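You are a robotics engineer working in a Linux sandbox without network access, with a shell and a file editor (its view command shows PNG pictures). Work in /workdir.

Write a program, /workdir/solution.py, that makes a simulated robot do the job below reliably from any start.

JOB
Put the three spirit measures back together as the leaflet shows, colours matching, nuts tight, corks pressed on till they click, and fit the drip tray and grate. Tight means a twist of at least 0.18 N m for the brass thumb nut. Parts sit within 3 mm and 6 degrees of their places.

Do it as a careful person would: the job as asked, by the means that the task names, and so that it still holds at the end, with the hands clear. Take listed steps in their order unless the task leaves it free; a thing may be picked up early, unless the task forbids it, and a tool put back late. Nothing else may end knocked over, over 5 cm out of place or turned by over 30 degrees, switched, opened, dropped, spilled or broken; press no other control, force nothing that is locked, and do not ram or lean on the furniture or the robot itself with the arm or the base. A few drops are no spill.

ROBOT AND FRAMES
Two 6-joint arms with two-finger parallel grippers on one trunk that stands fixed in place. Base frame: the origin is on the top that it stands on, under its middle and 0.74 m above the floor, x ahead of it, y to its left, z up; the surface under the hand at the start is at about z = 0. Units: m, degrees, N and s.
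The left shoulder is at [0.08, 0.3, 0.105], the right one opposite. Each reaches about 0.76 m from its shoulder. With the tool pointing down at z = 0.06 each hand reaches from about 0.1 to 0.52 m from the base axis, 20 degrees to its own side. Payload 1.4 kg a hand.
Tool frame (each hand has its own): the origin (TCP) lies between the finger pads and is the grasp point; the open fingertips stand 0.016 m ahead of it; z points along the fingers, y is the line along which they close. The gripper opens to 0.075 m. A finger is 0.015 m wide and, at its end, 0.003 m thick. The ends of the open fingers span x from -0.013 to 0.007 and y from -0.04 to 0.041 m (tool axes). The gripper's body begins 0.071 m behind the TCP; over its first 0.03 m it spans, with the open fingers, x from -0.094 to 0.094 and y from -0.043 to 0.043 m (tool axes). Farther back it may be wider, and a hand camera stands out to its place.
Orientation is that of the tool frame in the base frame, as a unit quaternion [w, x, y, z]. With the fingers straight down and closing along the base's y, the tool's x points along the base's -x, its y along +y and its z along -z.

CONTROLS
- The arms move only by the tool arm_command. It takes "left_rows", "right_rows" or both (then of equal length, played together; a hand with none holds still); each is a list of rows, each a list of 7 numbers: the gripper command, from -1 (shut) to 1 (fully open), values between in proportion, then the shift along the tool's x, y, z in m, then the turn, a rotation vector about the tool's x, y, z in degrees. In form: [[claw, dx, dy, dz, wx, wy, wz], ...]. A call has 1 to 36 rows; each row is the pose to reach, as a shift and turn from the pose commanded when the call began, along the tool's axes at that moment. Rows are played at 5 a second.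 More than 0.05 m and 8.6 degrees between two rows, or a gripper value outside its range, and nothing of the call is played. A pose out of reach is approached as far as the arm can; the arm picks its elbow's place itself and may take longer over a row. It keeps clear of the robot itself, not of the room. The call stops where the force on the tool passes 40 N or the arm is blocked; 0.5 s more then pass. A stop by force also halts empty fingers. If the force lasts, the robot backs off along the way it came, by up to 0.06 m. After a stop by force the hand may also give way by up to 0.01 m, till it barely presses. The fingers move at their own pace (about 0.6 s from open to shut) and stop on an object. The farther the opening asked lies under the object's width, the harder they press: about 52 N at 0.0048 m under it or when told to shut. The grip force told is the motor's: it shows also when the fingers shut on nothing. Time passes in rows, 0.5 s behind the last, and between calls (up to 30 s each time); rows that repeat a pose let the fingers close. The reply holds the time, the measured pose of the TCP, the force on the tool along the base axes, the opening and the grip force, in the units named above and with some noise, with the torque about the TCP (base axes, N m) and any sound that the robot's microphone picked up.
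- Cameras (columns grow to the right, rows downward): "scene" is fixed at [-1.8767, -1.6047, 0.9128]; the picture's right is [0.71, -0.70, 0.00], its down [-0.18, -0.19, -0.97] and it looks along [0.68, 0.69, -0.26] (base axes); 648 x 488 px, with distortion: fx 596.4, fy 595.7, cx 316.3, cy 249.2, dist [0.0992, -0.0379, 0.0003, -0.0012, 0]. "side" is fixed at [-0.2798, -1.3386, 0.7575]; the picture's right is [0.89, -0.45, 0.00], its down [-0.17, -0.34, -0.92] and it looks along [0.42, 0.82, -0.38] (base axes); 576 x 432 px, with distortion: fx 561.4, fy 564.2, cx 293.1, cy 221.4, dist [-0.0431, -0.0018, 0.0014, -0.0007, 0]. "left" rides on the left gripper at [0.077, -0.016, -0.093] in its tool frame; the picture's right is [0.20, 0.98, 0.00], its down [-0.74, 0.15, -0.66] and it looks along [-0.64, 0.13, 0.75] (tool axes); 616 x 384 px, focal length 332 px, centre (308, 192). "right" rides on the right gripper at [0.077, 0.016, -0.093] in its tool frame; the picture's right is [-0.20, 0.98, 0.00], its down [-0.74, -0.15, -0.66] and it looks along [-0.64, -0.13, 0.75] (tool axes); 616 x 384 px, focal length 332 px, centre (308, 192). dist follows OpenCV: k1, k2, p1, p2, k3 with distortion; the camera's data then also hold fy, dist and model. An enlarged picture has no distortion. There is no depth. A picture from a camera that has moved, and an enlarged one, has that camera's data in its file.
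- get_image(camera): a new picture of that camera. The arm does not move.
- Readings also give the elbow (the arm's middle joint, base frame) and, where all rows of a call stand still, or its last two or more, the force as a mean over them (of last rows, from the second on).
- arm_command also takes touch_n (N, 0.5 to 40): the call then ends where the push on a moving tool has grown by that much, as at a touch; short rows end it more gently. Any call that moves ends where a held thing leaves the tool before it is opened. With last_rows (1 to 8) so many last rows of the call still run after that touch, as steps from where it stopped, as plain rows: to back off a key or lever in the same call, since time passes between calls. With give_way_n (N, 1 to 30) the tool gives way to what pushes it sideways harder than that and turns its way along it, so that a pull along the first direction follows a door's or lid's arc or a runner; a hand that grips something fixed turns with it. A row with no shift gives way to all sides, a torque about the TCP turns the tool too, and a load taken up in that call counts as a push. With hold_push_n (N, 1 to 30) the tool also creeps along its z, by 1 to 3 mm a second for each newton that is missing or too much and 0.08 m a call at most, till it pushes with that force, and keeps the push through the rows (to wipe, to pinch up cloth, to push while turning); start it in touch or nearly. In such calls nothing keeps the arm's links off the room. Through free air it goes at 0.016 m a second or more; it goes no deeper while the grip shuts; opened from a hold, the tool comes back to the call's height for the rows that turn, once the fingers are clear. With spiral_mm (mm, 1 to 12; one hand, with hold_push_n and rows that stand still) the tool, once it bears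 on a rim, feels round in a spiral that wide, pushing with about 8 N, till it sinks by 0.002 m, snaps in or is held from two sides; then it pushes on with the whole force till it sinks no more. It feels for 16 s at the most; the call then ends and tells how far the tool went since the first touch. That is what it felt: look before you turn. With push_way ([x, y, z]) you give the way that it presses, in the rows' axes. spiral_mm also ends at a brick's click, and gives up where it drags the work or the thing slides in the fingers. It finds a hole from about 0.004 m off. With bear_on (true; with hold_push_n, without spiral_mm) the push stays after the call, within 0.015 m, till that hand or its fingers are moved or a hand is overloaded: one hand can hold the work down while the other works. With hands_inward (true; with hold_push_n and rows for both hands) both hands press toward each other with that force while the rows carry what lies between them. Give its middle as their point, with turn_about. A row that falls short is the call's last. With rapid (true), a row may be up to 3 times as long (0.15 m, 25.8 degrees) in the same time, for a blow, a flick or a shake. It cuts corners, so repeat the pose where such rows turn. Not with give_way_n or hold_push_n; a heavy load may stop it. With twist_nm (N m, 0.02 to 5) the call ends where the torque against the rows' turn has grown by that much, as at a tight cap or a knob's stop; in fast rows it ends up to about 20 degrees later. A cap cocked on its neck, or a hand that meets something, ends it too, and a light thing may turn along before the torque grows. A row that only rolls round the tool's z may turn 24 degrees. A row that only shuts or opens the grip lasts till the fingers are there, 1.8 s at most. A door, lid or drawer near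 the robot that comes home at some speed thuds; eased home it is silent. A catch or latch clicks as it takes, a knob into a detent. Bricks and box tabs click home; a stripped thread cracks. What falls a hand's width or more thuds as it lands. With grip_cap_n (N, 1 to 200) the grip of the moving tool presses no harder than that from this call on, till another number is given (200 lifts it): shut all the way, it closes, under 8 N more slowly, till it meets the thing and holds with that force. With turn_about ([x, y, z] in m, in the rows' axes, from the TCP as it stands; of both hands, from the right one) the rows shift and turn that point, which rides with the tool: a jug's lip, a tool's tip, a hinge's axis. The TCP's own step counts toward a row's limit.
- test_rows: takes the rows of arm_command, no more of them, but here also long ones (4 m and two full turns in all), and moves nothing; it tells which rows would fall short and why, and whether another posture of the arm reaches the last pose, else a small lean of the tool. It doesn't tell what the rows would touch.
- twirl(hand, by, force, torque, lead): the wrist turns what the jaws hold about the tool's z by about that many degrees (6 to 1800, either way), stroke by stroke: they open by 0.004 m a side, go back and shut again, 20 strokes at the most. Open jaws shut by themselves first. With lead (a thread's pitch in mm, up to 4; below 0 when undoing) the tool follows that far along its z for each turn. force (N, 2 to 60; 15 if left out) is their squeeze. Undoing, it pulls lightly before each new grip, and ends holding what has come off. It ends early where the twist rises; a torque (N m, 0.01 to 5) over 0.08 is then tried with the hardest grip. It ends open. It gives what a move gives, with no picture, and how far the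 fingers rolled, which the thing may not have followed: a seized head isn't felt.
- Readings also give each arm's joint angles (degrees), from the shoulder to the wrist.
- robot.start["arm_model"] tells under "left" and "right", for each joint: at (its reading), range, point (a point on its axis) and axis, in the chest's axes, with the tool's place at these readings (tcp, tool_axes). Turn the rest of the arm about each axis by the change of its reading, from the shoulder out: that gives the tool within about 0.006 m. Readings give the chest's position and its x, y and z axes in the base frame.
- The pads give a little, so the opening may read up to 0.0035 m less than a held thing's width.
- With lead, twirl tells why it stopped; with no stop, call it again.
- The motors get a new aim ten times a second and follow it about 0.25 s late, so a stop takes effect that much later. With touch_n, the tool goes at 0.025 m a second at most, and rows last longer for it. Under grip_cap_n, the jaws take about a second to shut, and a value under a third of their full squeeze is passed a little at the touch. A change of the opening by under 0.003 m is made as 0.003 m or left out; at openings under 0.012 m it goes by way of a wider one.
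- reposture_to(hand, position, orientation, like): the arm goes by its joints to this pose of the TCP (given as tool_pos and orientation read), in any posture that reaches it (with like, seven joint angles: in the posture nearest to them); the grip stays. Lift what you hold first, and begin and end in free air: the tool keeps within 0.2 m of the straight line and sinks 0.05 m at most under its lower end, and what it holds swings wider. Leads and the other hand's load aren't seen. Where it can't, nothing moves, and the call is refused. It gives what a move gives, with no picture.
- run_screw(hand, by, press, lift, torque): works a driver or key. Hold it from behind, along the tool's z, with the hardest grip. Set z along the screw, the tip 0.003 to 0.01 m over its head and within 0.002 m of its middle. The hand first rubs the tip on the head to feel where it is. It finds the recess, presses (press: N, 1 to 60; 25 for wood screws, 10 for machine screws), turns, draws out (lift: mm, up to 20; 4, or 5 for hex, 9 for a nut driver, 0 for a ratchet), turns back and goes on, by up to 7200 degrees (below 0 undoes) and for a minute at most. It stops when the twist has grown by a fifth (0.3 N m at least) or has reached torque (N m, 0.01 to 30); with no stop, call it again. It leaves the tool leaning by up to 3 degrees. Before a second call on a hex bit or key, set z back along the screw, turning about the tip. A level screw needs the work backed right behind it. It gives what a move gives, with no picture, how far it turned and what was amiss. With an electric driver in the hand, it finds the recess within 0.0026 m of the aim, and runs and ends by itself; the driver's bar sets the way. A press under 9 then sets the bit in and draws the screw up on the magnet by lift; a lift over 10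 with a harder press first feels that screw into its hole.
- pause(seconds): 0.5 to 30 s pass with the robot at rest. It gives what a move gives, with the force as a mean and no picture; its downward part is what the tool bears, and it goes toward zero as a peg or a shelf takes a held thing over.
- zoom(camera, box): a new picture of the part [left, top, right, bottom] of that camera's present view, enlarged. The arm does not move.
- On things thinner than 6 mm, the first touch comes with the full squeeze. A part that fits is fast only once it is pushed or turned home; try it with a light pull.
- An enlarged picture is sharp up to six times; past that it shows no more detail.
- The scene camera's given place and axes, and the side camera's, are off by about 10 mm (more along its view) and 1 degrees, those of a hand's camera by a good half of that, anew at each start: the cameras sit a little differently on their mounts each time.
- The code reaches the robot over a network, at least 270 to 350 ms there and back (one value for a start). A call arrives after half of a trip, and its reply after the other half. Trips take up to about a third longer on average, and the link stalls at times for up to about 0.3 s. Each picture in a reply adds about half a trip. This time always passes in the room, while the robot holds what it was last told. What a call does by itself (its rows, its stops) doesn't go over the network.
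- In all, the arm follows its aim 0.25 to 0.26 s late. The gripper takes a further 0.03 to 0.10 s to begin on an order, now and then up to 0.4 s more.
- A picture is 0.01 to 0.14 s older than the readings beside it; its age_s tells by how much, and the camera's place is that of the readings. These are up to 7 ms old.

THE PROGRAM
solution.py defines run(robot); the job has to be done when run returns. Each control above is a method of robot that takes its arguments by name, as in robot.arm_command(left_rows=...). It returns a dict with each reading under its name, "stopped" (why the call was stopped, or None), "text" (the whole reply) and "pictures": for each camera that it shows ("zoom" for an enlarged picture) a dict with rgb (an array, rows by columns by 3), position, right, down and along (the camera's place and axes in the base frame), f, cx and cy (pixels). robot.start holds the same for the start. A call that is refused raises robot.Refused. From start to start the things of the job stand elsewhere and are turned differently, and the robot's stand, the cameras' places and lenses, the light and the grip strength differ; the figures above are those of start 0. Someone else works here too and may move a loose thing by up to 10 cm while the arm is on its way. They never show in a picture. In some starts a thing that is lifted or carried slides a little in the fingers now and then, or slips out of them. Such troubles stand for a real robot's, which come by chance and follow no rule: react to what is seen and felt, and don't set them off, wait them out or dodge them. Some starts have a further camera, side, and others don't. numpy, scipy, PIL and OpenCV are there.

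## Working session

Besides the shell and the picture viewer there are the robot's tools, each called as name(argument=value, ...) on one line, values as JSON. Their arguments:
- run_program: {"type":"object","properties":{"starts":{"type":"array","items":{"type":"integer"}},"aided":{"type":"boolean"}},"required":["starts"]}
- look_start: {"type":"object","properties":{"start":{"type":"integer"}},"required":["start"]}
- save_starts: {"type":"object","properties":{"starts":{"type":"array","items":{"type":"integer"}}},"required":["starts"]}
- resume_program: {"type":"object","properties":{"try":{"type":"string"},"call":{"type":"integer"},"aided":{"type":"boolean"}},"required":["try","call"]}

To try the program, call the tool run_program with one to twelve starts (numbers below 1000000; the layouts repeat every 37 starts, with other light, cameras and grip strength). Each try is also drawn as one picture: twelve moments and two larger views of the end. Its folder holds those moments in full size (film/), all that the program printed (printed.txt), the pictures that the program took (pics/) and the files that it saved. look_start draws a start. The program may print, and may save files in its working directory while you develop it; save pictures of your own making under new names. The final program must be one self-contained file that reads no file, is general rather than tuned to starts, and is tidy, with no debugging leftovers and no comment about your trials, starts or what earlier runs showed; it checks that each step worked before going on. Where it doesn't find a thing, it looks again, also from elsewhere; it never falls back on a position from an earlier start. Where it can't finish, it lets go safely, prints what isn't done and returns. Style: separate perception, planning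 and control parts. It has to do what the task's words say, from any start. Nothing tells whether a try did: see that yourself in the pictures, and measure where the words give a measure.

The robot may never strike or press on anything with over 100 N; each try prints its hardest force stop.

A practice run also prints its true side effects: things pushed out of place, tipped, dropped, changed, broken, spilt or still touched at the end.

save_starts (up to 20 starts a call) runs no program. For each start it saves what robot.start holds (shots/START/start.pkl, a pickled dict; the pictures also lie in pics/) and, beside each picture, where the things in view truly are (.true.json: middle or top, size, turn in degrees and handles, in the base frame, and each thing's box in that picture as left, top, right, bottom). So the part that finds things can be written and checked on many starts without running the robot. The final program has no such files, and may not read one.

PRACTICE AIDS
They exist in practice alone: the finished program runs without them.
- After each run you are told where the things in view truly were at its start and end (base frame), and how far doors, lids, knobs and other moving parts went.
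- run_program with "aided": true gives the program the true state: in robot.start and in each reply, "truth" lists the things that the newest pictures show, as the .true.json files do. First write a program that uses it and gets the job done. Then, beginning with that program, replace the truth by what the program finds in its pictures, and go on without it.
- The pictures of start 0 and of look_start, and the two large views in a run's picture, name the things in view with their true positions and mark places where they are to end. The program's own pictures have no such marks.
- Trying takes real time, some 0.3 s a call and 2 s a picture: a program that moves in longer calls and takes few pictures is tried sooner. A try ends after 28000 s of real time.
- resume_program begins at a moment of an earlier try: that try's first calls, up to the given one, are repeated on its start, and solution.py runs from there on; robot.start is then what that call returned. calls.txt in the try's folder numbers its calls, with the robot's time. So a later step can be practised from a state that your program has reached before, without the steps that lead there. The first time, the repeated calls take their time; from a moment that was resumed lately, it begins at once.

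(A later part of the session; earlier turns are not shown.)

```bash
cd /workdir; cat src/work.py
```

```text
# ---------------------------------------------------------------- control: the job

ATTEMPTS = 10
NUT_SQUEEZE, TWIST_STOP, TIGHT = 50, 0.25, 0.32         # N, N m, N m
CORK_FORCES, CLICKS = np.arange(4, 33, 2), ('snap', 'click')


class Fitter(Scout):
    """Fits the parts in the leaflet's order."""

    def __init__(self, robot):
        super().__init__(robot)
        self.done, self.troubled, self.origins = [], False, []      # origins: where the held part lay before
        self.tried = {hand: [] for hand in HANDS}       # the grips of the present step

    # -- picking up and laying down

    def grip(self, part, move):
        """Goes to the part, looks at it once more and closes the fingers on it."""
        scene, arm, kind = self.scene, self.use(move.hand), part.kind
        width = float(kind.width_in(move.grasp))
        self.tried[arm.hand].append(part.pose @ move.grasp)
        arm.go(arm.posture_for(backed(part.pose @ move.grasp, STAND_OFF)), self.obstacles(), width + FINGER_ROOM)
        picture = arm.picture(part.middle, span_for(kind) + 0.01)
        seen = (fit_part(picture, kind, part.pose, 0.018) if kind.round
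                else seek_long([picture], kind, part.pose, LONG_RESTING if part in scene.loose else LONG_LEFT / 2, 0.018))
        note('take', kind.name, arm.hand, (seen.middle - part.middle) * 1000, round(seen.trust, 2))
        if seen.trust > 0.45:
            part.pose = seen.at_rest().pose
        elif part in scene.loose:
            raise Trouble(f'the {kind.name} is no longer there')
        tool = part.pose @ move.grasp
        arm.slide(backed(tool, 0.03))
        arm.settle(backed(tool, 0.03), 0.002)
        arm.slide(tool.raised(0.004))
        arm.settle(tool.raised(0.004), 0.001, 3)
        arm.slide(tool, 0.02)
        if arm.pose.p[2] > tool.p[2] + 0.009:
            raise Trouble(f'the fingers do not get down round the {kind.name}')
        arm.relax()
        arm.set_opening(0, grip_cap_n=kind.squeeze)
        note('gripped', arm.gap, arm.reply[arm.hand + '_grip_force'], arm.pose.offset_from(tool, tool.p)[:3] * 1000)
        if not max(0.0008, width - 0.006) < arm.gap < width + 0.004:
            raise Trouble(f'the fingers did not close on the {kind.name}')
        off_middle = (arm.pose.inv() @ tool.p)[1]
        arm.held = arm.taken = Part(kind, Pose((0, -off_middle, 0)) @ arm.pose.inv() @ part.pose)

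    def let_go(self, **exceptions):
        arm = self.arm
        arm.relax()
        arm.set_opening(max(arm.gap, arm.held.kind.width_in(arm.held.pose.inv())) + RELEASE_ROOM, grip_cap_n=200)
        arm.held = None
        self.retreat(**exceptions)

    def lay_down(self, poses):
        """Lays the held part on the table in one of the poses."""
        arm = self.use(self.arm.hand)
        obstacles = self.obstacles()
        tool = plan_laying(arm.hand, arm.held, poses, obstacles)
        if tool is None:
            tool = plan_laying(arm.hand, arm.taken, self.origins + poses, obstacles)
        if tool is None:
            raise Trouble(f'there is no place to lay the {arm.held.kind.name}')
        arm.go(arm.posture_for(tool.raised(LIFT)), obstacles)
        arm.slide(tool.raised(0.012))
        arm.slide(tool.raised(-0.008), 0.02, touch_n=6)
        part = arm.carried.at_rest()
        note('laid', (arm.pose.p - tool.p) * 1000)
        self.scene.loose.append(part)
        self.let_go(without=part)

    def fetch(self, kind, place):
        """Takes such a part from the table in a way that lets it be fitted, if need be by laying it down between."""
        scene, awkward = self.scene, []
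        for _ in range(6):
            part = self.find(kind, awkward)
            move = plan_move(scene, part, place, self.tried)
            if move is None:
                awkward.append(part)
                if not scene.missing([kind]) and len(awkward) == len(scene.candidates(kind)):
                    break
                continue
            note('move', kind.name, move.hand, 'cost', round(move.cost, 2), 'lean', np.degrees(lean_of(move.grasp)).round(), move.relay and move.relay.p)
            self.grip(part, move)
            scene.loose.remove(part)
            self.origins = [part.pose.raised(-(part.pose @ kind.hull)[:, 2].min())] * (not scene.on_station(part.middle))
            self.arm.slide(self.arm.pose.raised(LIFT), 0.1)
            self.see_held()
            if move.relay is None:
                return
            self.lay_down([move.relay])
        raise Trouble(f'neither hand can get a useful grip on the {kind.name}')

    def retake(self, part, place):
        """Takes hold of a part that has not gone down into its place."""
        level = Part(part.kind, Pose(R=turn_between(part.pose.R[:, 2], UP) @ part.pose.R))
        level.pose = level.pose.shifted(part.middle - level.middle)
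        move = plan_move(self.scene, level, place, self.tried)
        if move is None:
            raise Trouble(f'neither hand can get at the {part.kind.name}')
        note('retake', part.kind.name, move.hand, round(move.cost, 2), np.degrees(lean_of(move.grasp)).round())
        self.grip(level, move)
        self.scene.fitted.remove((part.kind, place))
        self.arm.slide(self.arm.pose.raised(0.01))
        self.see_held()

    # -- putting a held part in its place

    def bring(self, place):
        """Carries the held part to where its way in begins, and measures it against the station."""
        arm, kind, station = self.arm, self.arm.held.kind, self.scene.station
        grasp, start = Pose.stack([arm.held.pose.inv()]), way_in(arm.hand, kind, place, station)[0]
        cost = fitting_strain(arm.hand, kind, place, grasp, station, self.obstacles(bare=place))[:, 0]
        note('bring', round(cost.min(), 1))
        if not np.isfinite(cost.min()):
            raise Trouble(f'the {kind.name} sits too badly in the fingers')
        arm.go(arm.posture_for(tools_for(kind, start, grasp)[cost.argmin(), 0]), self.obstacles())
        if kind in TUBES.values():
            self.see_held()
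        else:
            self.sight(place, (ROD_TOP[place] - goal_of(kind, place).p[2]) if kind.round else 0)
        if kind is RING or not kind.round:
            self.reach(self.tool_for(way_in(arm.hand, kind, place, self.scene.station)[1]), place)
        if not kind.round:
            self.sight(place, 0)
            before, under = (self.tool_for(pose) for pose in way_in(arm.hand, kind, place, self.scene.station)[1:3])
            arm.settle(before, 0.0015)
            self.reach(under, place)
            note('under', arm.pose.offset_from(under, under.p)[:3] * 1000)

    def reach(self, tool, place):
        """Slides the held part on at its place, unless it sits so askew that the arm would strike something."""
        arm = self.arm
        if self.obstacles(bare=place).clearance(arm.hand, arm.posture_for(tool), hand_balls(arm.hand, arm.gap))[0] < -0.004:
            raise Trouble(f'the {arm.held.kind.name} sits too badly in the fingers')
        arm.slide(tool)

    def tool_for(self, goal):
        """The tool's pose that brings the held part to the goal, with the least turn its symmetries allow."""
        now, held = self.arm.carried.pose, self.arm.held
        if held.kind.round:
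            R = turn_between(now.R[:, 2], goal.R[:, 2]) @ now.R
        else:
            R = max((goal @ held.kind.symmetries).R, key=lambda R: np.trace(R.T @ now.R))
        return Pose(goal.p, R) @ held.pose.inv()

    def aim(self, place, height):
        """The tool's pose with the held part that high over its place."""
        return self.tool_for(self.scene.goal(self.arm.held.kind, place).raised(height))

    def height(self, place):
        return self.arm.carried.pose.p[2] - goal_of(self.arm.held.kind, place).p[2]

    def lowest_hold(self, place):
        """How far over its place the held part is when the hand can follow it no farther down the rod."""
        arm, kind = self.arm, self.arm.held.kind
        heights = np.arange(0, ROD_TOP[place] - goal_of(kind, place).p[2], 0.002)
        tools = Pose.stack([self.aim(place, height) for height in heights])
        gaps = self.obstacles(bare=place).clearance(arm.hand, inverse(arm.hand, tools.p, tools.R),
                                                    hand_balls(arm.hand, kind.width + RELEASE_ROOM))
        return heights[np.flatnonzero(np.r_[True, gaps[:-5] < 0.008])[-1]]

    def stir(self, tool, radius):
        """Moves the held part round in a spiral, out and in again, while it bears on something."""
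        shares = np.linspace(0, 1, 30)[1:]
        self.arm.trace([tool.shifted(about(2, 6 * np.pi * share)[:, 0] * radius * np.sin(np.pi * share)) for share in shares])

    def nestle(self, place):
        """Works a long part in between its guides.

        One corner goes down first and is pushed against the guide at that end; then the front edge goes down and
        is pushed against the guides in front; then the back edge goes down."""
        arm = self.arm
        stage = plan_nestling(self.scene, arm.held.kind, place, self.aim(place, 0))
        arm.slide(stage(NESTLING[0], 0.006)[0], 0.03)
        arm.slide(stage(NESTLING[0], -0.006)[0], 0.02)
        landed = arm.pose.p[2] - stage(NESTLING[0], 0)[0].p[2]
        note('  landed', round(landed * 1000, 1), truth_of(arm))
        for before, after in zip(NESTLING, NESTLING[1:]):
            rows = [stage(values, landed - 0.0015) for values in np.linspace(before, after, 6)[1:]]
            arm.trace([row[0] for row in rows], [row[1:] for row in rows])
            z = stage(0 * after, 0)[0]; note('   seg', after, arm.pose.offset_from(z, z.p) * np.repeat((1000, 57.3), 3), truth_of(arm))

    def descend(self, place, end, radius=0.003):
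        """Lowers the held part to that height over its place, stirring it where it catches. Tells whether it got there."""
        while True:
            height = max(end, self.height(place) - 0.015)
            tool = self.aim(place, height - 0.003)
            self.arm.slide(tool, 0.025)
            note('  down', round(height * 1000, 1), 'at', round(self.height(place) * 1000, 1), self.arm.pose.offset_from(tool, tool.p)[:2] * 1000, self.arm.force)
            if self.height(place) > height + 0.0035:
                self.stir(tool, radius)
                note('  stirred', round(self.height(place) * 1000, 1), self.arm.pose.offset_from(tool, tool.p)[:2] * 1000, self.arm.force)
            if self.height(place) > height + 0.004 or height == end:
                return self.height(place) <= height + 0.004

    def enter(self, place, rim, end):
        """Takes the held part past the rim that it meets at that height over its place, and on down to 'end'.

        If it keeps catching, the other hand watches."""
        arm, kind = self.arm, self.arm.held.kind
        for attempt, radius in enumerate((0.003, 0.003, 0.003, 0.004, 0.005)):
            arm.slide(self.aim(place, rim + 0.006))
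            if attempt > 1:
                self.watch(arm.carried.middle, 35 if kind.round else 60)
            self.sight(place, rim)
            tool = self.aim(place, rim + 0.003)
            self.reach(tool, place)
            arm.settle(tool)
            note('enter', round(rim * 1000, 1), arm.pose.offset_from(tool, tool.p)[:3] * 1000, np.degrees(arm.pose.offset_from(tool, tool.p)[3:]))
            if not kind.round and end == 0:
                self.nestle(place)
                return
            if self.descend(place, max(end, self.lowest_hold(place)) if kind is FLOAT else end, radius):
                if end > 0.002 or kind is CORK:
                    return
                self.sight(place, 0)
                note('seated', np.array(self.scene.misfit(arm.carried, place)) * (1000, 1000, 57.3), self.scene.offset(arm.carried, place).p * 1000)
                if self.scene.misfit(arm.carried, place)[1] < end + 0.003:
                    return
        raise Trouble(f'the {kind.name} does not go down into its place')

    def put_on(self, place):
        """Lowers the held part into its place, past those rims that still lie below it."""
        rims = rims_of(self.arm.held.kind, place)
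        for arm in self.arms.values():
            arm.heard = ''
        if self.height(place) > rims[0][0] + 0.07 and not self.descend(place, rims[0][0] + 0.06):
            raise Trouble(f'the {self.arm.held.kind.name} does not go over the rod')
        for rim, end in rims:
            if self.height(place) > rim - 0.005 or rim == rims[-1][0]:
                self.enter(place, rim, end)

    def fit(self, kind, place):
        """One go at fitting a part, or at checking one that has been left at its place. Tells whether it sits right."""
        scene = self.scene
        if (kind, place) not in scene.fitted:
            self.fetch(kind, place)
            self.bring(place)
        else:
            part = self.examine(kind, place)
            if part is None:
                scene.fitted.remove((kind, place))
                self.look_for_fallen(Part(kind, scene.goal(kind, place)))
                return False
            if scene.sits_right(part, place):
                return True
            self.retake(part, place)
        self.put_on(place)
        scene.fitted.append((kind, place))
        self.let_go(bare=place)
        return False

    # -- nuts and corks

    def turn_nut(self, tools, stride):
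        """One stroke with the nut in the fingers. Tells whether the twist rose to what counts as tight."""
        arm, at = self.arm, 0
        while at < len(tools) - 1:
            if not arm.trace(tools[at + stride::stride] + tools[-1:], twist_nm=TWIST_STOP):
                break
            at = max(at, int(np.argmax([np.trace(tool.R.T @ arm.pose.R) for tool in tools])))
            for at in range(at + 1, min(at + 7, len(tools))):
                arm.trace([tools[at]])
                note('  twist', at, arm.twist, arm.gap)
                if arm.twist > TIGHT:
                    return True
        return arm.twist > TIGHT

    def tighten(self, place):
        """Screws the nut down stroke by stroke, slowly toward the end, and lets go once it is tight."""
        hand, stroke = plan_stroke(self.scene, place)
        if len(stroke) < 8:
            raise Trouble(f'neither hand can turn the nut on the {place} rod')
        arm, gap, middle, opening = self.use(hand), NUT_REST / 2, len(stroke) // 2, NUT.width + RELEASE_ROOM
        view = clear_view_in(self.scene, place, hand, stroke)
        note('strokes', hand, len(stroke) * 2.5, np.degrees(lean_of(stroke[0])).round(), view, middle)

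        def tools(spare=0.0):
            return list((self.scene.goal(NUT, place) @ stroke).raised(max(gap - 0.001, 0.004) + spare))

        def swing(start, end):
            if start != end:
                arm.trace([tools(0.0015)[i] for i in (*range(start, end, 3 if end > start else -3), end, end)])
            return end

        arm.go(arm.posture_for(backed(tools(0.003)[view], 0.04)), self.obstacles(), opening)
        gap, at = self.nut_gap(place, gap), view
        arm.slide(tools(0.0015)[view])
        for count in range(int(3 * 2 * np.pi * NUT_REST / PITCH / STROKE_STEP / len(stroke))):
            if count % 4 == 1 or gap < 0.002:
                at = swing(at, view)
                gap = self.nut_gap(place, gap)
            slow = gap < 0.0012
            first, last = (max(0, middle - 17), min(len(stroke) - 1, middle + 17)) if slow else (0, len(stroke) - 1)
            swing(at, first)
            arm.settle(tools()[first], 0.002, 2)
            arm.set_opening(0, grip_cap_n=NUT_SQUEEZE)
            tight = self.turn_nut(tools()[first:last + 1], 1 if slow else 3)
            note('turned', count, 'gap', round(gap * 1000, 1), 'twist', arm.twist, arm.gap, arm.force)
            arm.set_opening(opening)
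            at = int(np.argmax([np.trace(tool.R.T @ arm.pose.R) for tool in tools()]))
            gap = max(0.0, gap - (at - first) * STROKE_STEP / (2 * np.pi) * PITCH)
            if tight:
                at = swing(at, view)
                gap = self.nut_gap(place, gap)
                if gap < 0.001:
                    self.retreat(bare=place)
                    return
        raise Trouble(f'the nut on the {place} rod does not come tight')

    def press(self, place):
        """Presses the cork down with the shut fingertips, harder and harder, until it has clicked."""
        scene = self.scene
        hand, tool = plan_press(scene, place)
        if hand is None:
            raise Trouble(f'neither hand can press the cork on the {place} rod')
        arm = self.use(hand)

        def over(height):
            return (scene.goal(CORK, place) @ tool).raised(CORK.height + height)

        arm.go(arm.posture_for(over(0.025)), self.obstacles(), 0.004)
        scene.locate_station([arm.picture()], scene.goal(CORK, place).p)
        arm.slide(over(0.008))
        arm.settle(over(0.008))
        arm.slide(over(-0.002), 0.02)
        for force in CORK_FORCES:
            clicked = any(sound in arm.heard for sound in CLICKS)
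            posture = arm.posture_for(over(max(arm.pose.p[2] - over(0).p[2], -0.006) - 0.001))
            arm.follow([posture + yielding(hand, posture, -force * UP)], 0.5)
            note('  push', force, round((arm.pose.p[2] - over(0).p[2]) * 1000, 1), arm.pose.offset_from(over(0), over(0).p)[:2] * 1000, arm.force, arm.heard)
            if clicked and force >= 16 or arm.pose.p[2] < over(-0.014).p[2]:
                break
        arm.follow([posture], 0.5)
        arm.slide(over(0.025))

    # -- when things go wrong

    def look_for_fallen(self, part):
        self.scene.fallen.add(part.kind)
        self.scene.dismissed = []
        self.look_at(part.middle * (1, 1, 0))

    def is_at(self, part, place):
        """Whether a part is round its rod, or over the plate and under the spouts."""
        aside, over, _ = self.scene.misfit(part, place)
        if part.kind.round:
            return aside < 0.016 and part.pose.p[2] < ROD_TOP[place] + 0.002
        return aside < 0.03 and over < 0.03

    def recover(self, place):
        """Makes the hand that was at work empty and free again."""
        scene, arm = self.scene, self.arm
        if arm.held is None:
            if arm.opening == 0:
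                arm.set_opening(arm.gap + RELEASE_ROOM, grip_cap_n=200)
            self.retreat()
            return
        part, kind = arm.carried, arm.held.kind
        if self.is_at(part, place):
            if (kind, place) not in scene.fitted:
                scene.fitted.append((kind, place))
            self.let_go(bare=place)
        elif arm.gap < max(0.0008, kind.width_in(arm.held.pose.inv()) - 0.007) or 'left the tool' in arm.reply['text']:
            arm.held = None
            self.look_for_fallen(part)
        else:
            self.lay_down(free_poses(scene, kind, self.obstacles(), kind.rests if kind is CORK else kind.rests[:1]))

    def persist(self, attempt, place):
        """Repeats an attempt until it tells of success."""
        reason = 'it did not succeed'
        for _ in range(ATTEMPTS):
            try:
                if self.troubled:
                    self.recover(place)
                    self.troubled = False
                if attempt():
                    return
            except Trouble as trouble:
                note('TROUBLE', trouble)
                reason, self.troubled = trouble, True
        raise Trouble(reason)

    # -- the whole job

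    def advance(self, kind, place):
        """Does what comes next for a part, and tells whether it is finished."""
        if not self.fit(kind, place):
            return False
        if kind is NUT:
            self.tighten(place)
        if kind is CORK and not any(sound in arm.heard for arm in self.arms.values() for sound in CLICKS):
            self.press(place)
            return False
        return True

    def work(self):
        if self.scene.room is None:
            self.survey()
            for kind in TUBES.values():
                if self.scene.missing([kind]):
                    self.persist(lambda: self.find(kind), kind.colour)
            keep(self, 'survey')
        for kind, place in STEPS[len(self.done):]:
            self.persist(lambda: self.advance(kind, place), place)
            self.done.append((kind, place))
            self.tried = {hand: [] for hand in HANDS}
            keep(self, f'{kind.name} {place}')

    def set_down(self):
        """Lowers the held part until it meets something, and lets go of it there."""
        arm = self.arm
        for _ in range(8):
            if arm.slide(arm.pose.raised(-0.04), 0.025, touch_n=6):
                break
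        self.let_go()

    def finish(self):
        """Leaves the hands empty and clear of the work, as far as that can be done."""
        place = STEPS[min(len(self.done), len(STEPS) - 1)][1]
        for action in (lambda: (self.arm.held or self.troubled) and self.recover(place), lambda: self.arm.held and self.set_down(),
                       lambda: self.park(self.other), lambda: self.park(self.arm)):
            try:
                action()
            except Trouble as trouble:
                print(f'While clearing the hands: {trouble}.')


def run(robot):
    fitter = Fitter(robot)
    try:
        fitter.work()
    except Trouble as trouble:
        left = ', '.join(f'{kind.name} ({place})' for kind, place in STEPS[len(fitter.done):])
        print(f'Stopped, because {trouble}. Not done: {left}.')
    fitter.finish()
```

```bash
cd /workdir; sed -n 155,275p src/track.py; cat src/calib.py
```

```text
        picture.blocked = self.blocked.copy()
        for corners in bodies:
            picture.block(corners, grow)
        return picture

    def sample(self, image, pixels):
        pixels = pixels.astype(np.float32)
        return cv2.remap(image, pixels[..., 0], pixels[..., 1], cv2.INTER_LINEAR, borderMode=cv2.BORDER_REPLICATE)

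    def edge_strength(self, pixels, normals, reach):
        """Contrast across each sample's edge at whole steps from -reach to reach along its normal."""
        steps = np.arange(-reach - 1, reach + 2)[None, :, None]
        line = pixels[:, None] + steps * normals[:, None]
        along = normals[:, None, ::-1] * (1.3, -1.3)
        profile = sum(self.sample(self.tone, line + k * along) for k in (-1, 0, 1)) / 3
        strength = np.linalg.norm(profile[:, 2:] - profile[:, :-2], axis=2) / 2
        return strength * self.shows(line[:, 1:-1].reshape(-1, 2), 1).reshape(strength.shape)

    def edge_maps(self, scale):
        """At that scale, for eight directions, how much each pixel looks like an edge across that direction."""
        if scale not in self.maps:
            tone = cv2.resize(self.tone, None, fx=scale, fy=scale, interpolation=cv2.INTER_AREA)
            gx, gy = cv2.Sobel(tone, -1, 1, 0) / 8, cv2.Sobel(tone, -1, 0, 1) / 8
            xx, xy, yy = (gx * gx).sum(2), (gx * gy).sum(2), (gy * gy).sum(2)
            angles = np.arange(8, dtype=np.float32)[:, None, None] * np.float32(np.pi / 8)
            across = np.sqrt(np.abs(xx * np.cos(angles) ** 2 + xy * np.sin(2 * angles) + yy * np.sin(angles) ** 2))
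            strength = np.maximum(across - np.roll(across, 4, axis=0), 0)
            self.maps[scale] = strength / (strength + EDGE_CONTRAST)
        size = self.maps[scale].shape[:0:-1]
        clear = cv2.resize(self.blocked.astype(np.float32), size, interpolation=cv2.INTER_AREA) == 0
        return [cv2.GaussianBlur(np.where(clear, edges, np.float32(0.15)), (0, 0), 1.0) for edges in self.maps[scale]]

    def view_of(self, shape, pose):
        """The visible edge samples of a shape: indices, points, pixels and unit normals in the picture."""
        eye = pose.inv() @ self.camera.p
        local = shape.edges(eye)
        points = pose @ local
        pixels = self.project(points)
        index = np.flatnonzero(self.shows(pixels) & ((points - self.camera.p) @ self.camera.R[:, 2] > 0.02))
        index = index[~shape.hides(local[index], eye)]
        tangents = unit(self.project(points[index] + 1e-4 * shape.rows[index, 3:6] @ pose.R.T) - pixels[index])
        return index, points[index], pixels[index], tangents[:, ::-1] * (1, -1)


def best_shifts(picture, shape, poses, reach, covariance):
    """The poses, each moved across the view by up to reach (m) to where its edges fit the picture best; the best first.

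    Along the line of sight they are put where the covariance of the place makes it likeliest."""
    shown = picture.view_of(shape, poses[0])[1]
    local = picture.camera.inv() @ (shown.mean(0) if len(shown) else poses[0].p)
    depth = max(0.03, local[2])
    across = np.c_[np.eye(2), -local[:2] / depth] @ picture.camera.R.T
    to_space = covariance @ across.T @ np.linalg.inv(across @ covariance @ across.T)
    span = reach * picture.f / depth
    scale = 0.75 ** max(0, round(np.log(24 / span) / np.log(0.75)))
    k = int(span * scale) + 1
    grid = np.mgrid[-k:k + 1, -k:k + 1].reshape(2, -1).T
    shifts, liking = grid @ to_space.T * depth / picture.f / scale, 1 - 0.1 * (grid ** 2).sum(1) / k ** 2
    steps = (shifts @ picture.camera.R).T[:, :, None].astype(np.float32)
    maps = np.pad(picture.edge_maps(scale), ((0, 0), (1, 1), (1, 1)), constant_values=0.15)
    found = [(0.0, poses[0])]
    for pose in poses:
        index, points, _, normals = picture.view_of(shape, pose)
        if len(index) >= 8:
            x, y, z = (picture.camera.inv() @ points).T[:, None].astype(np.float32) + steps
            zoom = np.float32(scale * picture.f) / z.clip(0.01)
            u, v = ((along * zoom + np.float32((middle + 0.5) * scale + 1)).clip(0, size - 1).astype(np.int32)
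                    for along, middle, size in zip((x, y), picture.centre, maps.shape[:0:-1]))
            bins = np.round(np.arctan2(normals[:, 1], normals[:, 0]) * 8 / np.pi).astype(np.int32) % 8
            weights = shape.rows[index, 7].astype(np.float32)
            score = maps.take((bins * maps.shape[1] + v) * maps.shape[2] + u) @ weights * liking / (weights.sum() + 10)
            found.append((score.max(), pose.shifted(shifts[score.argmax()])))
    return [pose for _, pose in sorted(found, key=lambda pair: -pair[0])]


def match_edges(picture, shape, pose, blur):
    """Pairs each visible sample with the picture's likeliest edge within about 'blur' pixels."""
    index, points, pixels, normals = picture.view_of(shape, pose)
    if not len(index):
        return index, points, pixels, normals, np.zeros(0), np.zeros(0)
    reach = int(2.5 * blur) + 2
    strength = picture.edge_strength(pixels, normals, reach)
    before, here, after = strength[:, :-2], strength[:, 1:-1], strength[:, 2:]
    peak = (here >= before) & (here > after) & (before > 0) & (after > 0)
    offsets = np.arange(1 - reach, reach) + 0.5 * (before - after) / np.minimum(before + after - 2 * here, -1e-6)
    odds = peak * here ** 2 / (here ** 2 + EDGE_CONTRAST ** 2) * np.exp(-0.5 * (np.where(peak, offsets, 0) / blur) ** 2)
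    best = (np.arange(len(index)), odds.argmax(1))
    return index, points, pixels, normals, np.where(odds[best] > 0, offsets[best], 0), odds[best]


class Fit:
    """A fitted pose, what the pictures alone tell about it, and the share of the shape's edges that were found."""

    def __init__(self, pose, pivot, information, support, count):
        self.pose, self.pivot, self.information, self.support, self.count = pose, pivot, information, support, count


def covariance_of(spread):
    spread = np.asarray(spread, float)
    return spread if spread.ndim == 2 else np.diag(spread ** 2)


def fit_shape(pictures, shape, guess, spread, pivot=None, reach=0.003, starts=None, blur=0.0015):
    """Fits a shape's pose to pictures. The guess holds within 'spread' (six deviations or their covariance).

    It first seeks as far as 'reach' round the starts, or round the guess."""
    covariance = covariance_of(spread)
    pose = best_shifts(pictures[0], shape, starts or [guess], reach, covariance[:3, :3])[0]
    if reach > 0.015:
        pose = best_shifts(pictures[0], shape, [pose], reach / 3, covariance[:3, :3])[0]
    return refine(pictures, shape, pose, guess, covariance, guess.p if pivot is None else pivot, blur)


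def seek_shape(pictures, shape, guess, spread, pivot, reach):
    """Like fit_shape, for a shape that fits fairly well in wrong poses too: many poses within the spread compete."""
    covariance = covariance_of(spread)
    nudges = np.random.default_rng(0).multivariate_normal(np.zeros(6), covariance, 60) * np.linspace(0, 1.5, 60)[:, None]
    sight = unit(pivot - pictures[0].camera.p)
    starts = [guess.nudged(np.r_[sight * (x[:3] @ sight), x[3:]], pivot) for x in nudges]
    fits = [refine(pictures, shape, pose, guess, covariance, pivot, 0.0015)
            for pose in best_shifts(pictures[0], shape, starts, reach, covariance[:3, :3])[:8]]


# ---------------------------------------------------------------- perception: where the hands truly are

def gravity_torques(hand, q):
    """Roughly what the arm's weight puts on each joint (N m)."""
    (shoulder, elbow, wrist, swing, tcp), axes = arm_frames(hand, q)
    masses = [((shoulder + elbow) / 2, 1.3), ((elbow + wrist) / 2, 1.3), (swing + axes[3] @ (0, 0, 0.04), 0.4),
              (tcp + axes[4] @ (-0.04, 0, -0.115), 0.9)]
    pitch = axes[0][:, 1]
    joints = [(shoulder, pitch, 0), (elbow, pitch, 1), (wrist, pitch, 2), (swing, axes[3][:, 2], 3),
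              (swing, axes[4][:, 2], 3)]
    return np.array([0.0] + [9.81 * np.cross(UP, sum(m * (c - place) for c, m in masses[first:])) @ axis
                             for place, axis, first in joints])


class Calibration:
    """A Kalman filter for the station's place and for how the links stray from the joint readings.

    Each joint has an offset, a give under gravity, a play, and a part that holds for the present posture only."""

    LOCAL = np.radians([0.2, 0.25, 0.25, 0.35, 0.35, 0.35])
    SPREAD = np.r_[np.radians([1, 1, 1, 2.5, 2.5, 2.5, 0, 0.15, 0.15, 0.7, 0.7, 0.7, 0, 0, 0, 0.3, 0.3, 0.3]), LOCAL]
    FIT_NOISE = np.diag([0.00015] * 3 + [0.001] * 3) ** 2

    def __init__(self):
        size = len(self.SPREAD)
        self.slots = {hand: 3 + size * i + np.arange(size) for i, hand in enumerate(HANDS)}
        self.state = np.zeros(3 + 2 * size)
        self.covariance = np.diag(np.r_[0.02, 0.02, 0.06, self.SPREAD, self.SPREAD] ** 2)
        self.mounts = {hand: nominal_mount(hand) for hand in HANDS}

    @property
    def station(self):
        return Pose((*self.state[:2], 0), about(2, self.state[2]))

    def place_station(self, pose):
        self.state[:3] = (*pose.p[:2], heading_of(pose.R[:, 0]))

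    @staticmethod
    def terms(hand, q):
        load = gravity_torques(hand, q)
        return np.hstack([np.eye(6), np.diag(load), np.diag(np.tanh(load / 0.1)), np.eye(6)])

    def stray(self, hand, q):
        return self.terms(hand, q) @ self.state[self.slots[hand]]

    def tool(self, hand, reading):
        return forward(hand, reading + self.stray(hand, reading))

    def camera(self, hand, reading):
        return self.tool(hand, reading) @ self.mounts[hand]

    def moved(self, hand, distance):
        """The farther the hand has gone, the less of the last posture's own error is left."""
        local, kept = self.slots[hand][-6:], np.exp(-distance / 0.25)
        self.state[local] *= kept
        self.covariance[local] *= kept
        self.covariance[:, local] *= kept
        self.covariance[local, local] += (1 - kept ** 2) * self.LOCAL ** 2

    def apparent_shift(self, hand, reading, pivot):
        """How each entry of the state shifts and turns the station about the pivot, as this camera sees it."""
        effect = np.zeros((6, len(self.state)))
        effect[0, 0] = effect[1, 1] = effect[5, 2] = 1
        effect[:3, 2] = np.cross(UP, pivot - self.station.p)
        joints = jacobian(hand, reading)
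        joints[:3] += np.cross(joints[3:].T, pivot - forward(hand, reading).p).T
        effect[:, self.slots[hand]] = -joints @ self.terms(hand, reading)
        return effect

    def spread(self, hand, reading, pivot):
        effect = self.apparent_shift(hand, reading, pivot)
        return effect @ self.covariance @ effect.T + self.FIT_NOISE

    def learn(self, hand, reading, fit):
        """Takes in a fit of the station that was made with this filter's station as guess and its spread."""
        spread = self.spread(hand, reading, fit.pivot)
        gain = self.covariance @ self.apparent_shift(hand, reading, fit.pivot).T @ np.linalg.inv(spread)
        self.state += gain @ fit.pose.offset_from(self.station, fit.pivot)
        self.covariance -= gain @ (spread - np.linalg.inv(np.linalg.inv(spread) + fit.information)) @ gain.T


def fit_mount(hand, pictures):
    """Where the camera sits on the hand, from pictures of the open fingers that are set in the tool frame."""
    mount, shape = nominal_mount(hand), fingers_shape(FULL_OPENING)
    spread = [0.005] * 3 + [0.004] * 3
    fits = [fit_shape(pictures, shape, Pose(), spread, mount.p, reach=0.014, starts=[Pose(mount.R[:, 2] * depth)], blur=0.001)
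            for depth in (-0.008, -0.004, 0.0, 0.004, 0.008)]
    best = max(fits, key=lambda fit: fit.support)
    return best.pose.inv() @ mount if best.support > 0.55 else None
```

```bash
cd /workdir; cat src/plan.py
```

```text
# ---------------------------------------------------------------- planning: grasps, strokes and views

PARKED = (-40, -35, 5, 84, 0, 0)
FINGER_ROOM, RELEASE_ROOM, STAND_OFF, LIFT = 0.016, 0.012, 0.055, 0.05
MOST_STRAIN, RELAY_COST = 12, 2.5
STROKE_STEP = np.radians(2.5)
STIFFNESS = np.array([80, 80, 80, 10, 10, 10.0])        # of the joints (N m per radian)
NESTLING = np.array([   # each to the front and to the near end: shift (shares), tipping (shares), force (N); force down
    [-1, -1, 1, 1, 0, 0, 0],
    [-1, -1, 1, 1, 0, 0, 2],
    [-1, 0.4, 1, 1, 0, 3.5, 2],
    [-1, 0.4, 1, 0, 0, 3.5, 3],
    [-1, 0, 1, 0, 0, 0, 3],
    [0.4, 0, 1, 0, 4.5, 0, 3],
    [0.4, 0, 0, 0, 4.5, 0, 5],
    [0, 0, 0, 0, 0, 0, 5],
    [0, 0, 0, 0, 0, 0, 0]])


def obstacles_in(scene, hand, without=None, bare=None, beside=None):
    """All that is in an arm's way, but for one loose part and for what is at one place.

    The other arm counts as parked, unless it is given."""
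    obstacles, station, other = Obstacles(scene.room), scene.station, other_than(hand)
    posture, balls = (beside.posture, beside.balls) if beside else (mirrored(other, PARKED), hand_balls(other, FULL_OPENING))
    centres, radii = arm_balls(other, posture[None], balls[(balls[:, 3] > 0.02) | (np.arange(len(balls)) % 3 == 0)])
    obstacles.balls = np.vstack([obstacles.balls, np.c_[centres[0], radii + 0.02]])
    obstacles.add_post(*ARM_BASE[other][:2], 0.05, 0.15)
    if scene.room is None:
        return obstacles
    obstacles.add_box(station, np.subtract(PLATE_LOW, (0, 0, 0.01)), (*PLATE_HIGH[:2], PLATE_HIGH[2] if bare == 'front' else RIB_TOP))
    obstacles.add_box(station, (*BEAM_LOW[:2], 0), BEAM_HIGH)
    for colour, y in ROD_Y.items():
        obstacles.add_box(station, (-0.052, y - 0.004, 0.046), (0, y + 0.004, 0.066))
        obstacles.add_post(*(station @ (0, y, 0))[:2], 0.004 * (colour != bare), ROD_TOP[colour])
        obstacles.add_post(*(station @ (0, y, 0))[:2], SEAT_RADIUS * (colour != bare), SEAT_TOP)
    fitted = [Part(kind, scene.goal(kind, place)) for kind, place in scene.fitted if place != bare]
    for part in fitted + [part for part in scene.loose if part is not without]:
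        kind = part.kind
        if kind.round and part.upright:
            obstacles.add_post(*part.middle[:2], kind.half_size[0], part.middle[2] + kind.height / 2)
        else:
            obstacles.add_box(part.pose, (*-kind.half_size, 0), (*kind.half_size, kind.height))
    return obstacles


def backed(tool, distance):
    return tool @ Pose((0, 0, -distance))


def strain(hand, stages, obstacles, openings):
    """For arrays of tool poses, one array for each stage of a move: how cramped the move is (inf if impossible)."""
    postures = [inverse(hand, stage.p, stage.R) for stage in stages]
    room = np.min([np.fmin(joint_room(q), np.degrees(q[..., 2]) + 72) for q in postures], axis=0)
    level = np.abs(stages[0].R[..., 2, 1]) < 0.1
    gap = np.where((room > 0) & level, 1.0, 0.0)
    for opening, q in itertools.product(np.unique(openings), postures):
        live = (gap > 0) & (openings == opening)
        if live.any():
            gap[live] = np.minimum(gap[live], obstacles.clearance(hand, q[live], hand_balls(hand, opening), 0.02))
    return np.where(gap > 0, (0.008 / gap.clip(1e-4)) ** 2 + (7 / room.clip(0.1)) ** 2, np.inf)


def tools_for(kind, pose, grasps):
    """The tool poses for all of a part's symmetries (rows) and the grasps (columns)."""
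    return (pose @ kind.symmetries)[:, None] @ grasps


def table_strain(hand, kind, pose, grasps, obstacles):
    """For taking a part from where it lies or setting it down there."""
    tools = tools_for(kind, pose, grasps)
    cost = strain(hand, [tools, backed(tools, STAND_OFF), tools.raised(LIFT)], obstacles, kind.width_in(grasps) + FINGER_ROOM)
    lowest = np.minimum(*((tools @ Pose(corner)).p[..., 2] for corner in FINGER_TIP)) - (pose @ kind.hull)[:, 2].min()
    return np.where(lowest > 0.0005, cost, np.inf)


def rims_of(kind, place):
    """The heights over its place at which a part can catch on the way down, each with the height it goes on to."""
    foot = goal_of(kind, place).p[2]
    if not kind.round:
        wall = TRAY.height - TRAY_FLOOR
        return [(RIB_TOP - foot, 0.0)] if kind is TRAY else [(wall, wall - 0.007), (wall - GRATE_LEGS, 0.0)]
    top, seat = ROD_TOP[place] - foot, SEAT_TOP - foot
    if kind in TUBES.values():
        return [(seat + FLOAT.height, seat + 0.007), (seat, 0.0)]
    if kind in HEADS.values():
        return [(top, SPIGOT + 0.007), (SPIGOT, 0.0)]
    return [{RING: (seat, 0.002), FLOAT: (top, 0.003), NUT: (top, NUT_REST), CORK: (top, 0.001)}[kind]]


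def way_in(hand, kind, place, station):
    """The poses on a part's way to its place. A ring goes over its rod aslant, a long part in under the spouts."""
    goal = station @ goal_of(kind, place)
    if not kind.round:
        before, over = (-0.015, 0.014) if kind is TRAY else (-0.011, 0.021)
        return [goal @ Pose(offset) for offset in ((before, 0, 0.07), (before, 0, over), (0, 0, over), (0, 0, 0))]
    top = ROD_TOP[place] - goal.p[2]
    if kind is RING:
        aslant = turn_by(0.42 * unit(np.cross(goal.p - ARM_BASE[hand], UP)))
        return [Pose(goal.p + (top + 0.02) * UP, aslant @ goal.R), goal.raised(top - 0.05), goal.raised(0.005)]
    return [goal.raised(top + 0.014), goal.raised(max(0.0, top - 0.06) if kind is FLOAT else 0.0)]


def fitting_strain(hand, kind, place, grasps, station, obstacles):
    """For bringing a part to its place and leaving it there."""
    stages = [tools_for(kind, pose, grasps) for pose in way_in(hand, kind, place, station)[::-1]]
    leverage = 0 if kind.round else 5 * ((np.abs((grasps @ Pose(PADS)).p[:, 1]) - 0.075).clip(0) / 0.034) ** 2
    return leverage + strain(hand, stages + [backed(stages[0], 0.04)], obstacles, kind.width + (0.01 if kind.round else 0.006))


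def lean_of(grasps):
    return np.arctan2(-grasps.R[..., 2, 0], -grasps.R[..., 2, 2])


def dislike(kind):
    """For each grasp, how far its lean is from the one that serves that kind best."""
    best, weight = {RING: (-25, 2), CORK: (75, 1), TRAY: (0, 1), GRATE: (0, 1)}.get(kind, (25, 1))
    return 0.6 * weight ** 2 * (1 - np.exp(-(wrap(lean_of(kind.grasps) - np.radians(best)) / (0.4 * weight)) ** 2))


def staleness(tools, tried):
    """For an array of tool poses, a cost for being like those that have been tried."""
    return sum(1.5 * np.exp(-(np.linalg.norm(tools.p - tool.p, axis=-1) / 0.04) ** 2 - (3 - (tools.R * tool.R).sum((-2, -1))) / 0.15)
               for tool in tried)


class Move:
    """One pick: the hand, the tool in the part's frame, and where the part is set down if not in its place."""

    def __init__(self, cost, hand, grasp, relay=None):
        self.cost, self.hand, self.grasp, self.relay = cost, hand, grasp, relay


def best_move(hand, kind, taking, leaving, relay=None, extra=0.0):
    total = sum(np.where(cost < MOST_STRAIN, cost, np.inf).min(0) for cost in (taking, leaving)) + dislike(kind)
    grasp = total.argmin()
    return Move(total[grasp] + extra, hand, kind.symmetries[taking[:, grasp].argmin()] @ kind.grasps[grasp], relay)


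def free_poses(scene, kind, obstacles, rests, count=8):
    """Ways to lay a part between the arms, where there is bare table with room round it."""
    points = np.mgrid[0.12:0.52:0.02, -0.34:0.35:0.02, 0.02:0.03].reshape(3, -1).T
    ground = scene.room.ground
    room = obstacles.distance(points * (1, 1, 0.3)).clip(None, 0.08) - kind.half_size.min()
    merit = room - 0.12 * np.linalg.norm((points[:, :2] - (0.3, 0)) * (0.6, 1), axis=1)
    merit[(room < 0.02) | ~ndimage.binary_closing(ground.bare, disc(3))[ground.cells(points)]] = -np.inf
    ways = ways_to_rest(kind) if kind.round else [(kind.rests[0], yaw) for yaw in np.arange(6) * np.pi / 6]
    poses = []
    for _ in range(count):
        if np.isfinite(merit.max()):
            spot = points[merit.argmax()]
            poses += [resting(rest, spot, yaw) for rest, yaw in ways if any(rest is wanted for wanted in rests)]
            merit[np.linalg.norm(points - spot, axis=1) < 0.06] = -np.inf
    return [pose for pose in poses if obstacles.distance(pose @ kind.hull + 0.005 * UP).min() > 0.012]


def plan_move(scene, part, place, tried):
    """The best next pick toward fitting a part, or None. Either end of a toppled part may do as its top."""
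    ends = [Pose()] + [part.kind.turned_over] * (part.kind.reversible and not part.upright)
    moves = [(best_pick(scene, part, part.pose @ end, place, tried), end) for end in ends]
    move, end = min(moves, key=lambda pair: pair[0].cost)
    part.pose = part.pose @ end
    return move if np.isfinite(move.cost) else None


def best_pick(scene, part, pose, place, tried):
    """For a part in that pose: straight to its place, or to where it can be taken anew."""
    kind, grasps, loose = part.kind, part.kind.grasps, part in scene.loose
    bare = place if not loose else 'front' if scene.on_station(part.middle) else None
    table = {hand: obstacles_in(scene, hand, part, bare) for hand in HANDS}
    lying = pose.raised(0.003 if scene.on_station(part.middle) else -(pose @ kind.hull)[:, 2].min())
    taking = {hand: table_strain(hand, kind, lying, grasps, table[hand]) + staleness(tools_for(kind, lying, grasps), tried[hand])
              for hand in HANDS}
    fitting = {hand: fitting_strain(hand, kind, place, grasps, scene.station, obstacles_in(scene, hand, part, place))
               for hand in HANDS}
    moves = [best_move(hand, kind, taking[hand], fitting[hand]) for hand in HANDS]
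    able = [hand for hand in HANDS if taking[hand].min() < MOST_STRAIN]
    if loose and able and min(move.cost for move in moves) > RELAY_COST + 1:
        rests = kind.rests[:1] if kind is not CORK and pose.R[2, 2] > 0.7 else kind.rests
        for relay in free_poses(scene, kind, table[able[0]], rests):
            there = {hand: table_strain(hand, kind, relay, grasps, table[hand]) for hand in HANDS}
            onward = min(best_move(hand, kind, there[hand], fitting[hand]).cost for hand in HANDS)
            onward = min(onward, 30 + 10 * np.linalg.norm(relay.p - scene.station.p))
            moves += [best_move(hand, kind, taking[hand], there[hand], relay, onward + RELAY_COST) for hand in able]
    return min(moves, key=lambda move: move.cost)


def plan_nestling(scene, kind, place, level):
    """A function that gives, for a stage of NESTLING, the tool's pose and the force with the point where it acts.

    The part is tipped onto its front corner nearer to the fingers; the force acts on what is lowest."""
    goal = scene.goal(kind, place)
    end, spare = np.sign((goal.inv() @ level.p)[1]), 0.006 if kind is TRAY else 0.0045
    axes, corner = goal.R * (-1, end, -1), np.array([-1, end, 0]) * (*kind.half_size, 0)

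    def stage(values, height):
        shift, tipped, force = np.split(values, (2, 4))
        turn = goal.R @ (-0.035 * end * tipped[1], -0.11 * tipped[0], 0)
        tool = level.nudged(np.r_[axes @ (*shift * spare, -height), turn], goal @ corner)
        return tool, axes @ force, level.inv() @ (goal @ (corner * (*tipped, 0)))
    return stage


def plan_laying(hand, held, poses, obstacles):
    """The tool's pose that lays the held part in the handiest of these poses, or None."""
    kind, grasp = held.kind, Pose.stack([held.pose.inv()])
    options = []
    for pose in poses:
        tools = tools_for(kind, pose, grasp)[:, 0]
        cost = strain(hand, [tools, backed(tools, 0.045), tools.raised(LIFT)], obstacles, kind.width_in(grasp) + RELEASE_ROOM)
        options.append((cost.min(), tools[cost.argmin()]))
    cost, tool = min(options, key=lambda option: option[0], default=(np.inf, None))
    return tool if np.isfinite(cost) else None


def plan_stroke(scene, place):
    """The hand that can turn a nut farthest at one go, and its tool's poses on the way, in the nut's frame."""
    goal, options = scene.goal(NUT, place), []
    for hand, lean in itertools.product(HANDS, np.radians([35, 40, 45, 50])):
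        turns = heading_of(goal.R.T @ (goal.p - ARM_BASE[hand])) + STROKE_STEP * np.arange(44, -45, -1)
        grasps = Pose(np.zeros((len(turns), 3)), about(2, turns)) @ grasp_at((0, 0, 0), 0, lean, 0)
        stages = [(goal @ grasps).raised(height) for height in (0.003, 0.012)]
        runs, count = ndimage.label(strain(hand, stages, obstacles_in(scene, hand, bare=place), NUT.width + RELEASE_ROOM) < 2)
        options += [(np.sum(runs == run) - 5 * lean, hand, grasps[runs == run]) for run in range(1, count + 1)]
    return max(options, key=lambda option: option[0], default=(0, None, []))[1:]


def clear_view_in(scene, place, hand, stroke):
    """The step of a stroke, near its middle, from which no other measure hides the nut."""
    goal = scene.goal(NUT, place)
    eyes = (goal @ stroke @ nominal_mount(hand)).p
    free = obstacles_in(scene, hand, bare=place).in_view(goal @ NUT.middle, eyes, 0.04).clip(None, 0.025)
    return int(np.argmax(free - 0.0001 * np.abs(np.arange(len(stroke)) - len(stroke) // 2)))


def yielding(hand, q, force, point=FINGER_TIP[0]):
    """How far each joint has to be commanded ahead for that point of the tool to push with that force."""
    return jacobian(hand, q).T @ np.r_[force, np.cross(forward(hand, q).R @ point, force)] / STIFFNESS


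def plan_press(scene, place):
    """The hand that presses a cork home best, and its tool's pose with the fingertips at the cork's foot."""
    goal, options = scene.goal(CORK, place), []
    for hand in HANDS:
        turn, lean = np.radians(np.mgrid[-60:61:10, 10:61:2.5].reshape(2, -1))
        tools = Pose(np.tile(goal.p, (len(lean), 1)), tool_axes(heading_of(goal.p - ARM_BASE[hand]) + turn, lean))
        tools = tools @ Pose(-FINGER_TIP[0])
        stages = [tools.raised(CORK.height + height) for height in (-0.004, 0.025)]
        cost = strain(hand, stages, obstacles_in(scene, hand, bare=place), 0.004)
        for i in np.flatnonzero(cost < MOST_STRAIN):
            q = inverse(hand, stages[0].p[i], tools.R[i])
            ahead = yielding(hand, q, -25 * UP)
            options.append((cost[i] + 6 * np.abs(ahead).max() + max(0, -joint_room(q + ahead)) / 2, hand, goal.inv() @ tools[i]))
    return min(options, key=lambda option: option[0], default=(0, None, None))[1:]


def plan_retreat(hand, tool, obstacles, balls, distance):
    """The tool's pose that far back or up, whichever leaves the arm more room on the way, or None."""
    options = []
    for upward in (0, 0.5, 1):
        way = unit(upward * UP - (1 - upward) * tool.R[:, 2]) * distance
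        q = inverse(hand, tool.p + way * np.linspace(0.25, 1, 4)[:, None], tool.R)
        if (joint_room(q) > 0).all():
            options.append((obstacles.clearance(hand, q, balls, 0.02).clip(None, 0.006).mean() - 0.001 * upward, tool.shifted(way)))
    return max(options, key=lambda option: option[0], default=(0, None))[1]


def view_posture(hand, point, start, obstacles, distance=0.27, elevation=60, azimuth=None, across=np.zeros(3),
                 length=np.zeros(3), seed=0):
    """A posture from which the camera has the point in free view, just clear of the fingertips, and its cost.

    It prefers to look from the given azimuth and across the given direction, with 'length' level in the picture."""
    random, count, mount = np.random.default_rng(seed), 5000, nominal_mount(hand)
    around = random.uniform(-np.pi, np.pi, count) if azimuth is None else azimuth + random.normal(size=count) * 0.25
    up = np.radians(elevation + 12 * random.normal(size=count)).clip(0.3, 1.5)
    scale = np.exp(0.15 * random.normal(size=count))
    eyes = point + (distance * scale)[:, None] * np.c_[np.cos(around) * np.cos(up), np.sin(around) * np.cos(up), np.sin(up)]
    R = (about(2, around) @ about(1, -np.pi / 2 - up) @ about(2, random.uniform(-np.pi, np.pi, count))
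         @ turn_between(unit([0, -0.18, 1]), UP) @ mount.R.T)
    q = inverse(hand, eyes - R @ mount.p, R)
    cost = ((up - np.radians(elevation)) / 0.3) ** 2 + (np.log(scale) / 0.2) ** 2 + 2 * travel(start, q)
    cost += 8 * (unit(eyes - point) @ across) ** 2 + 40 * (R @ mount.R[:, 1] @ length) ** 2
    if azimuth is not None:
        cost += (wrap(around - azimuth) / 0.3) ** 2
    possible, order = np.flatnonzero((joint_room(q) > 5) & (q[:, 2] > -1.1)), []
    for batch in np.array_split(possible[np.argsort(cost[possible])], 1 + len(possible) // 100):
        if len(order) < 60:
            order += list(batch[obstacles.clearance(hand, q[batch], hand_balls(hand, FULL_OPENING)) > 0.035])
    if not order:
        return None, np.inf
    cost = cost[order] + 6 * (1 - obstacles.in_view(point, eyes[order], 0.06) / 0.025).clip(0, 1.5)
    return q[order[cost.argmin()]], cost.min()
```

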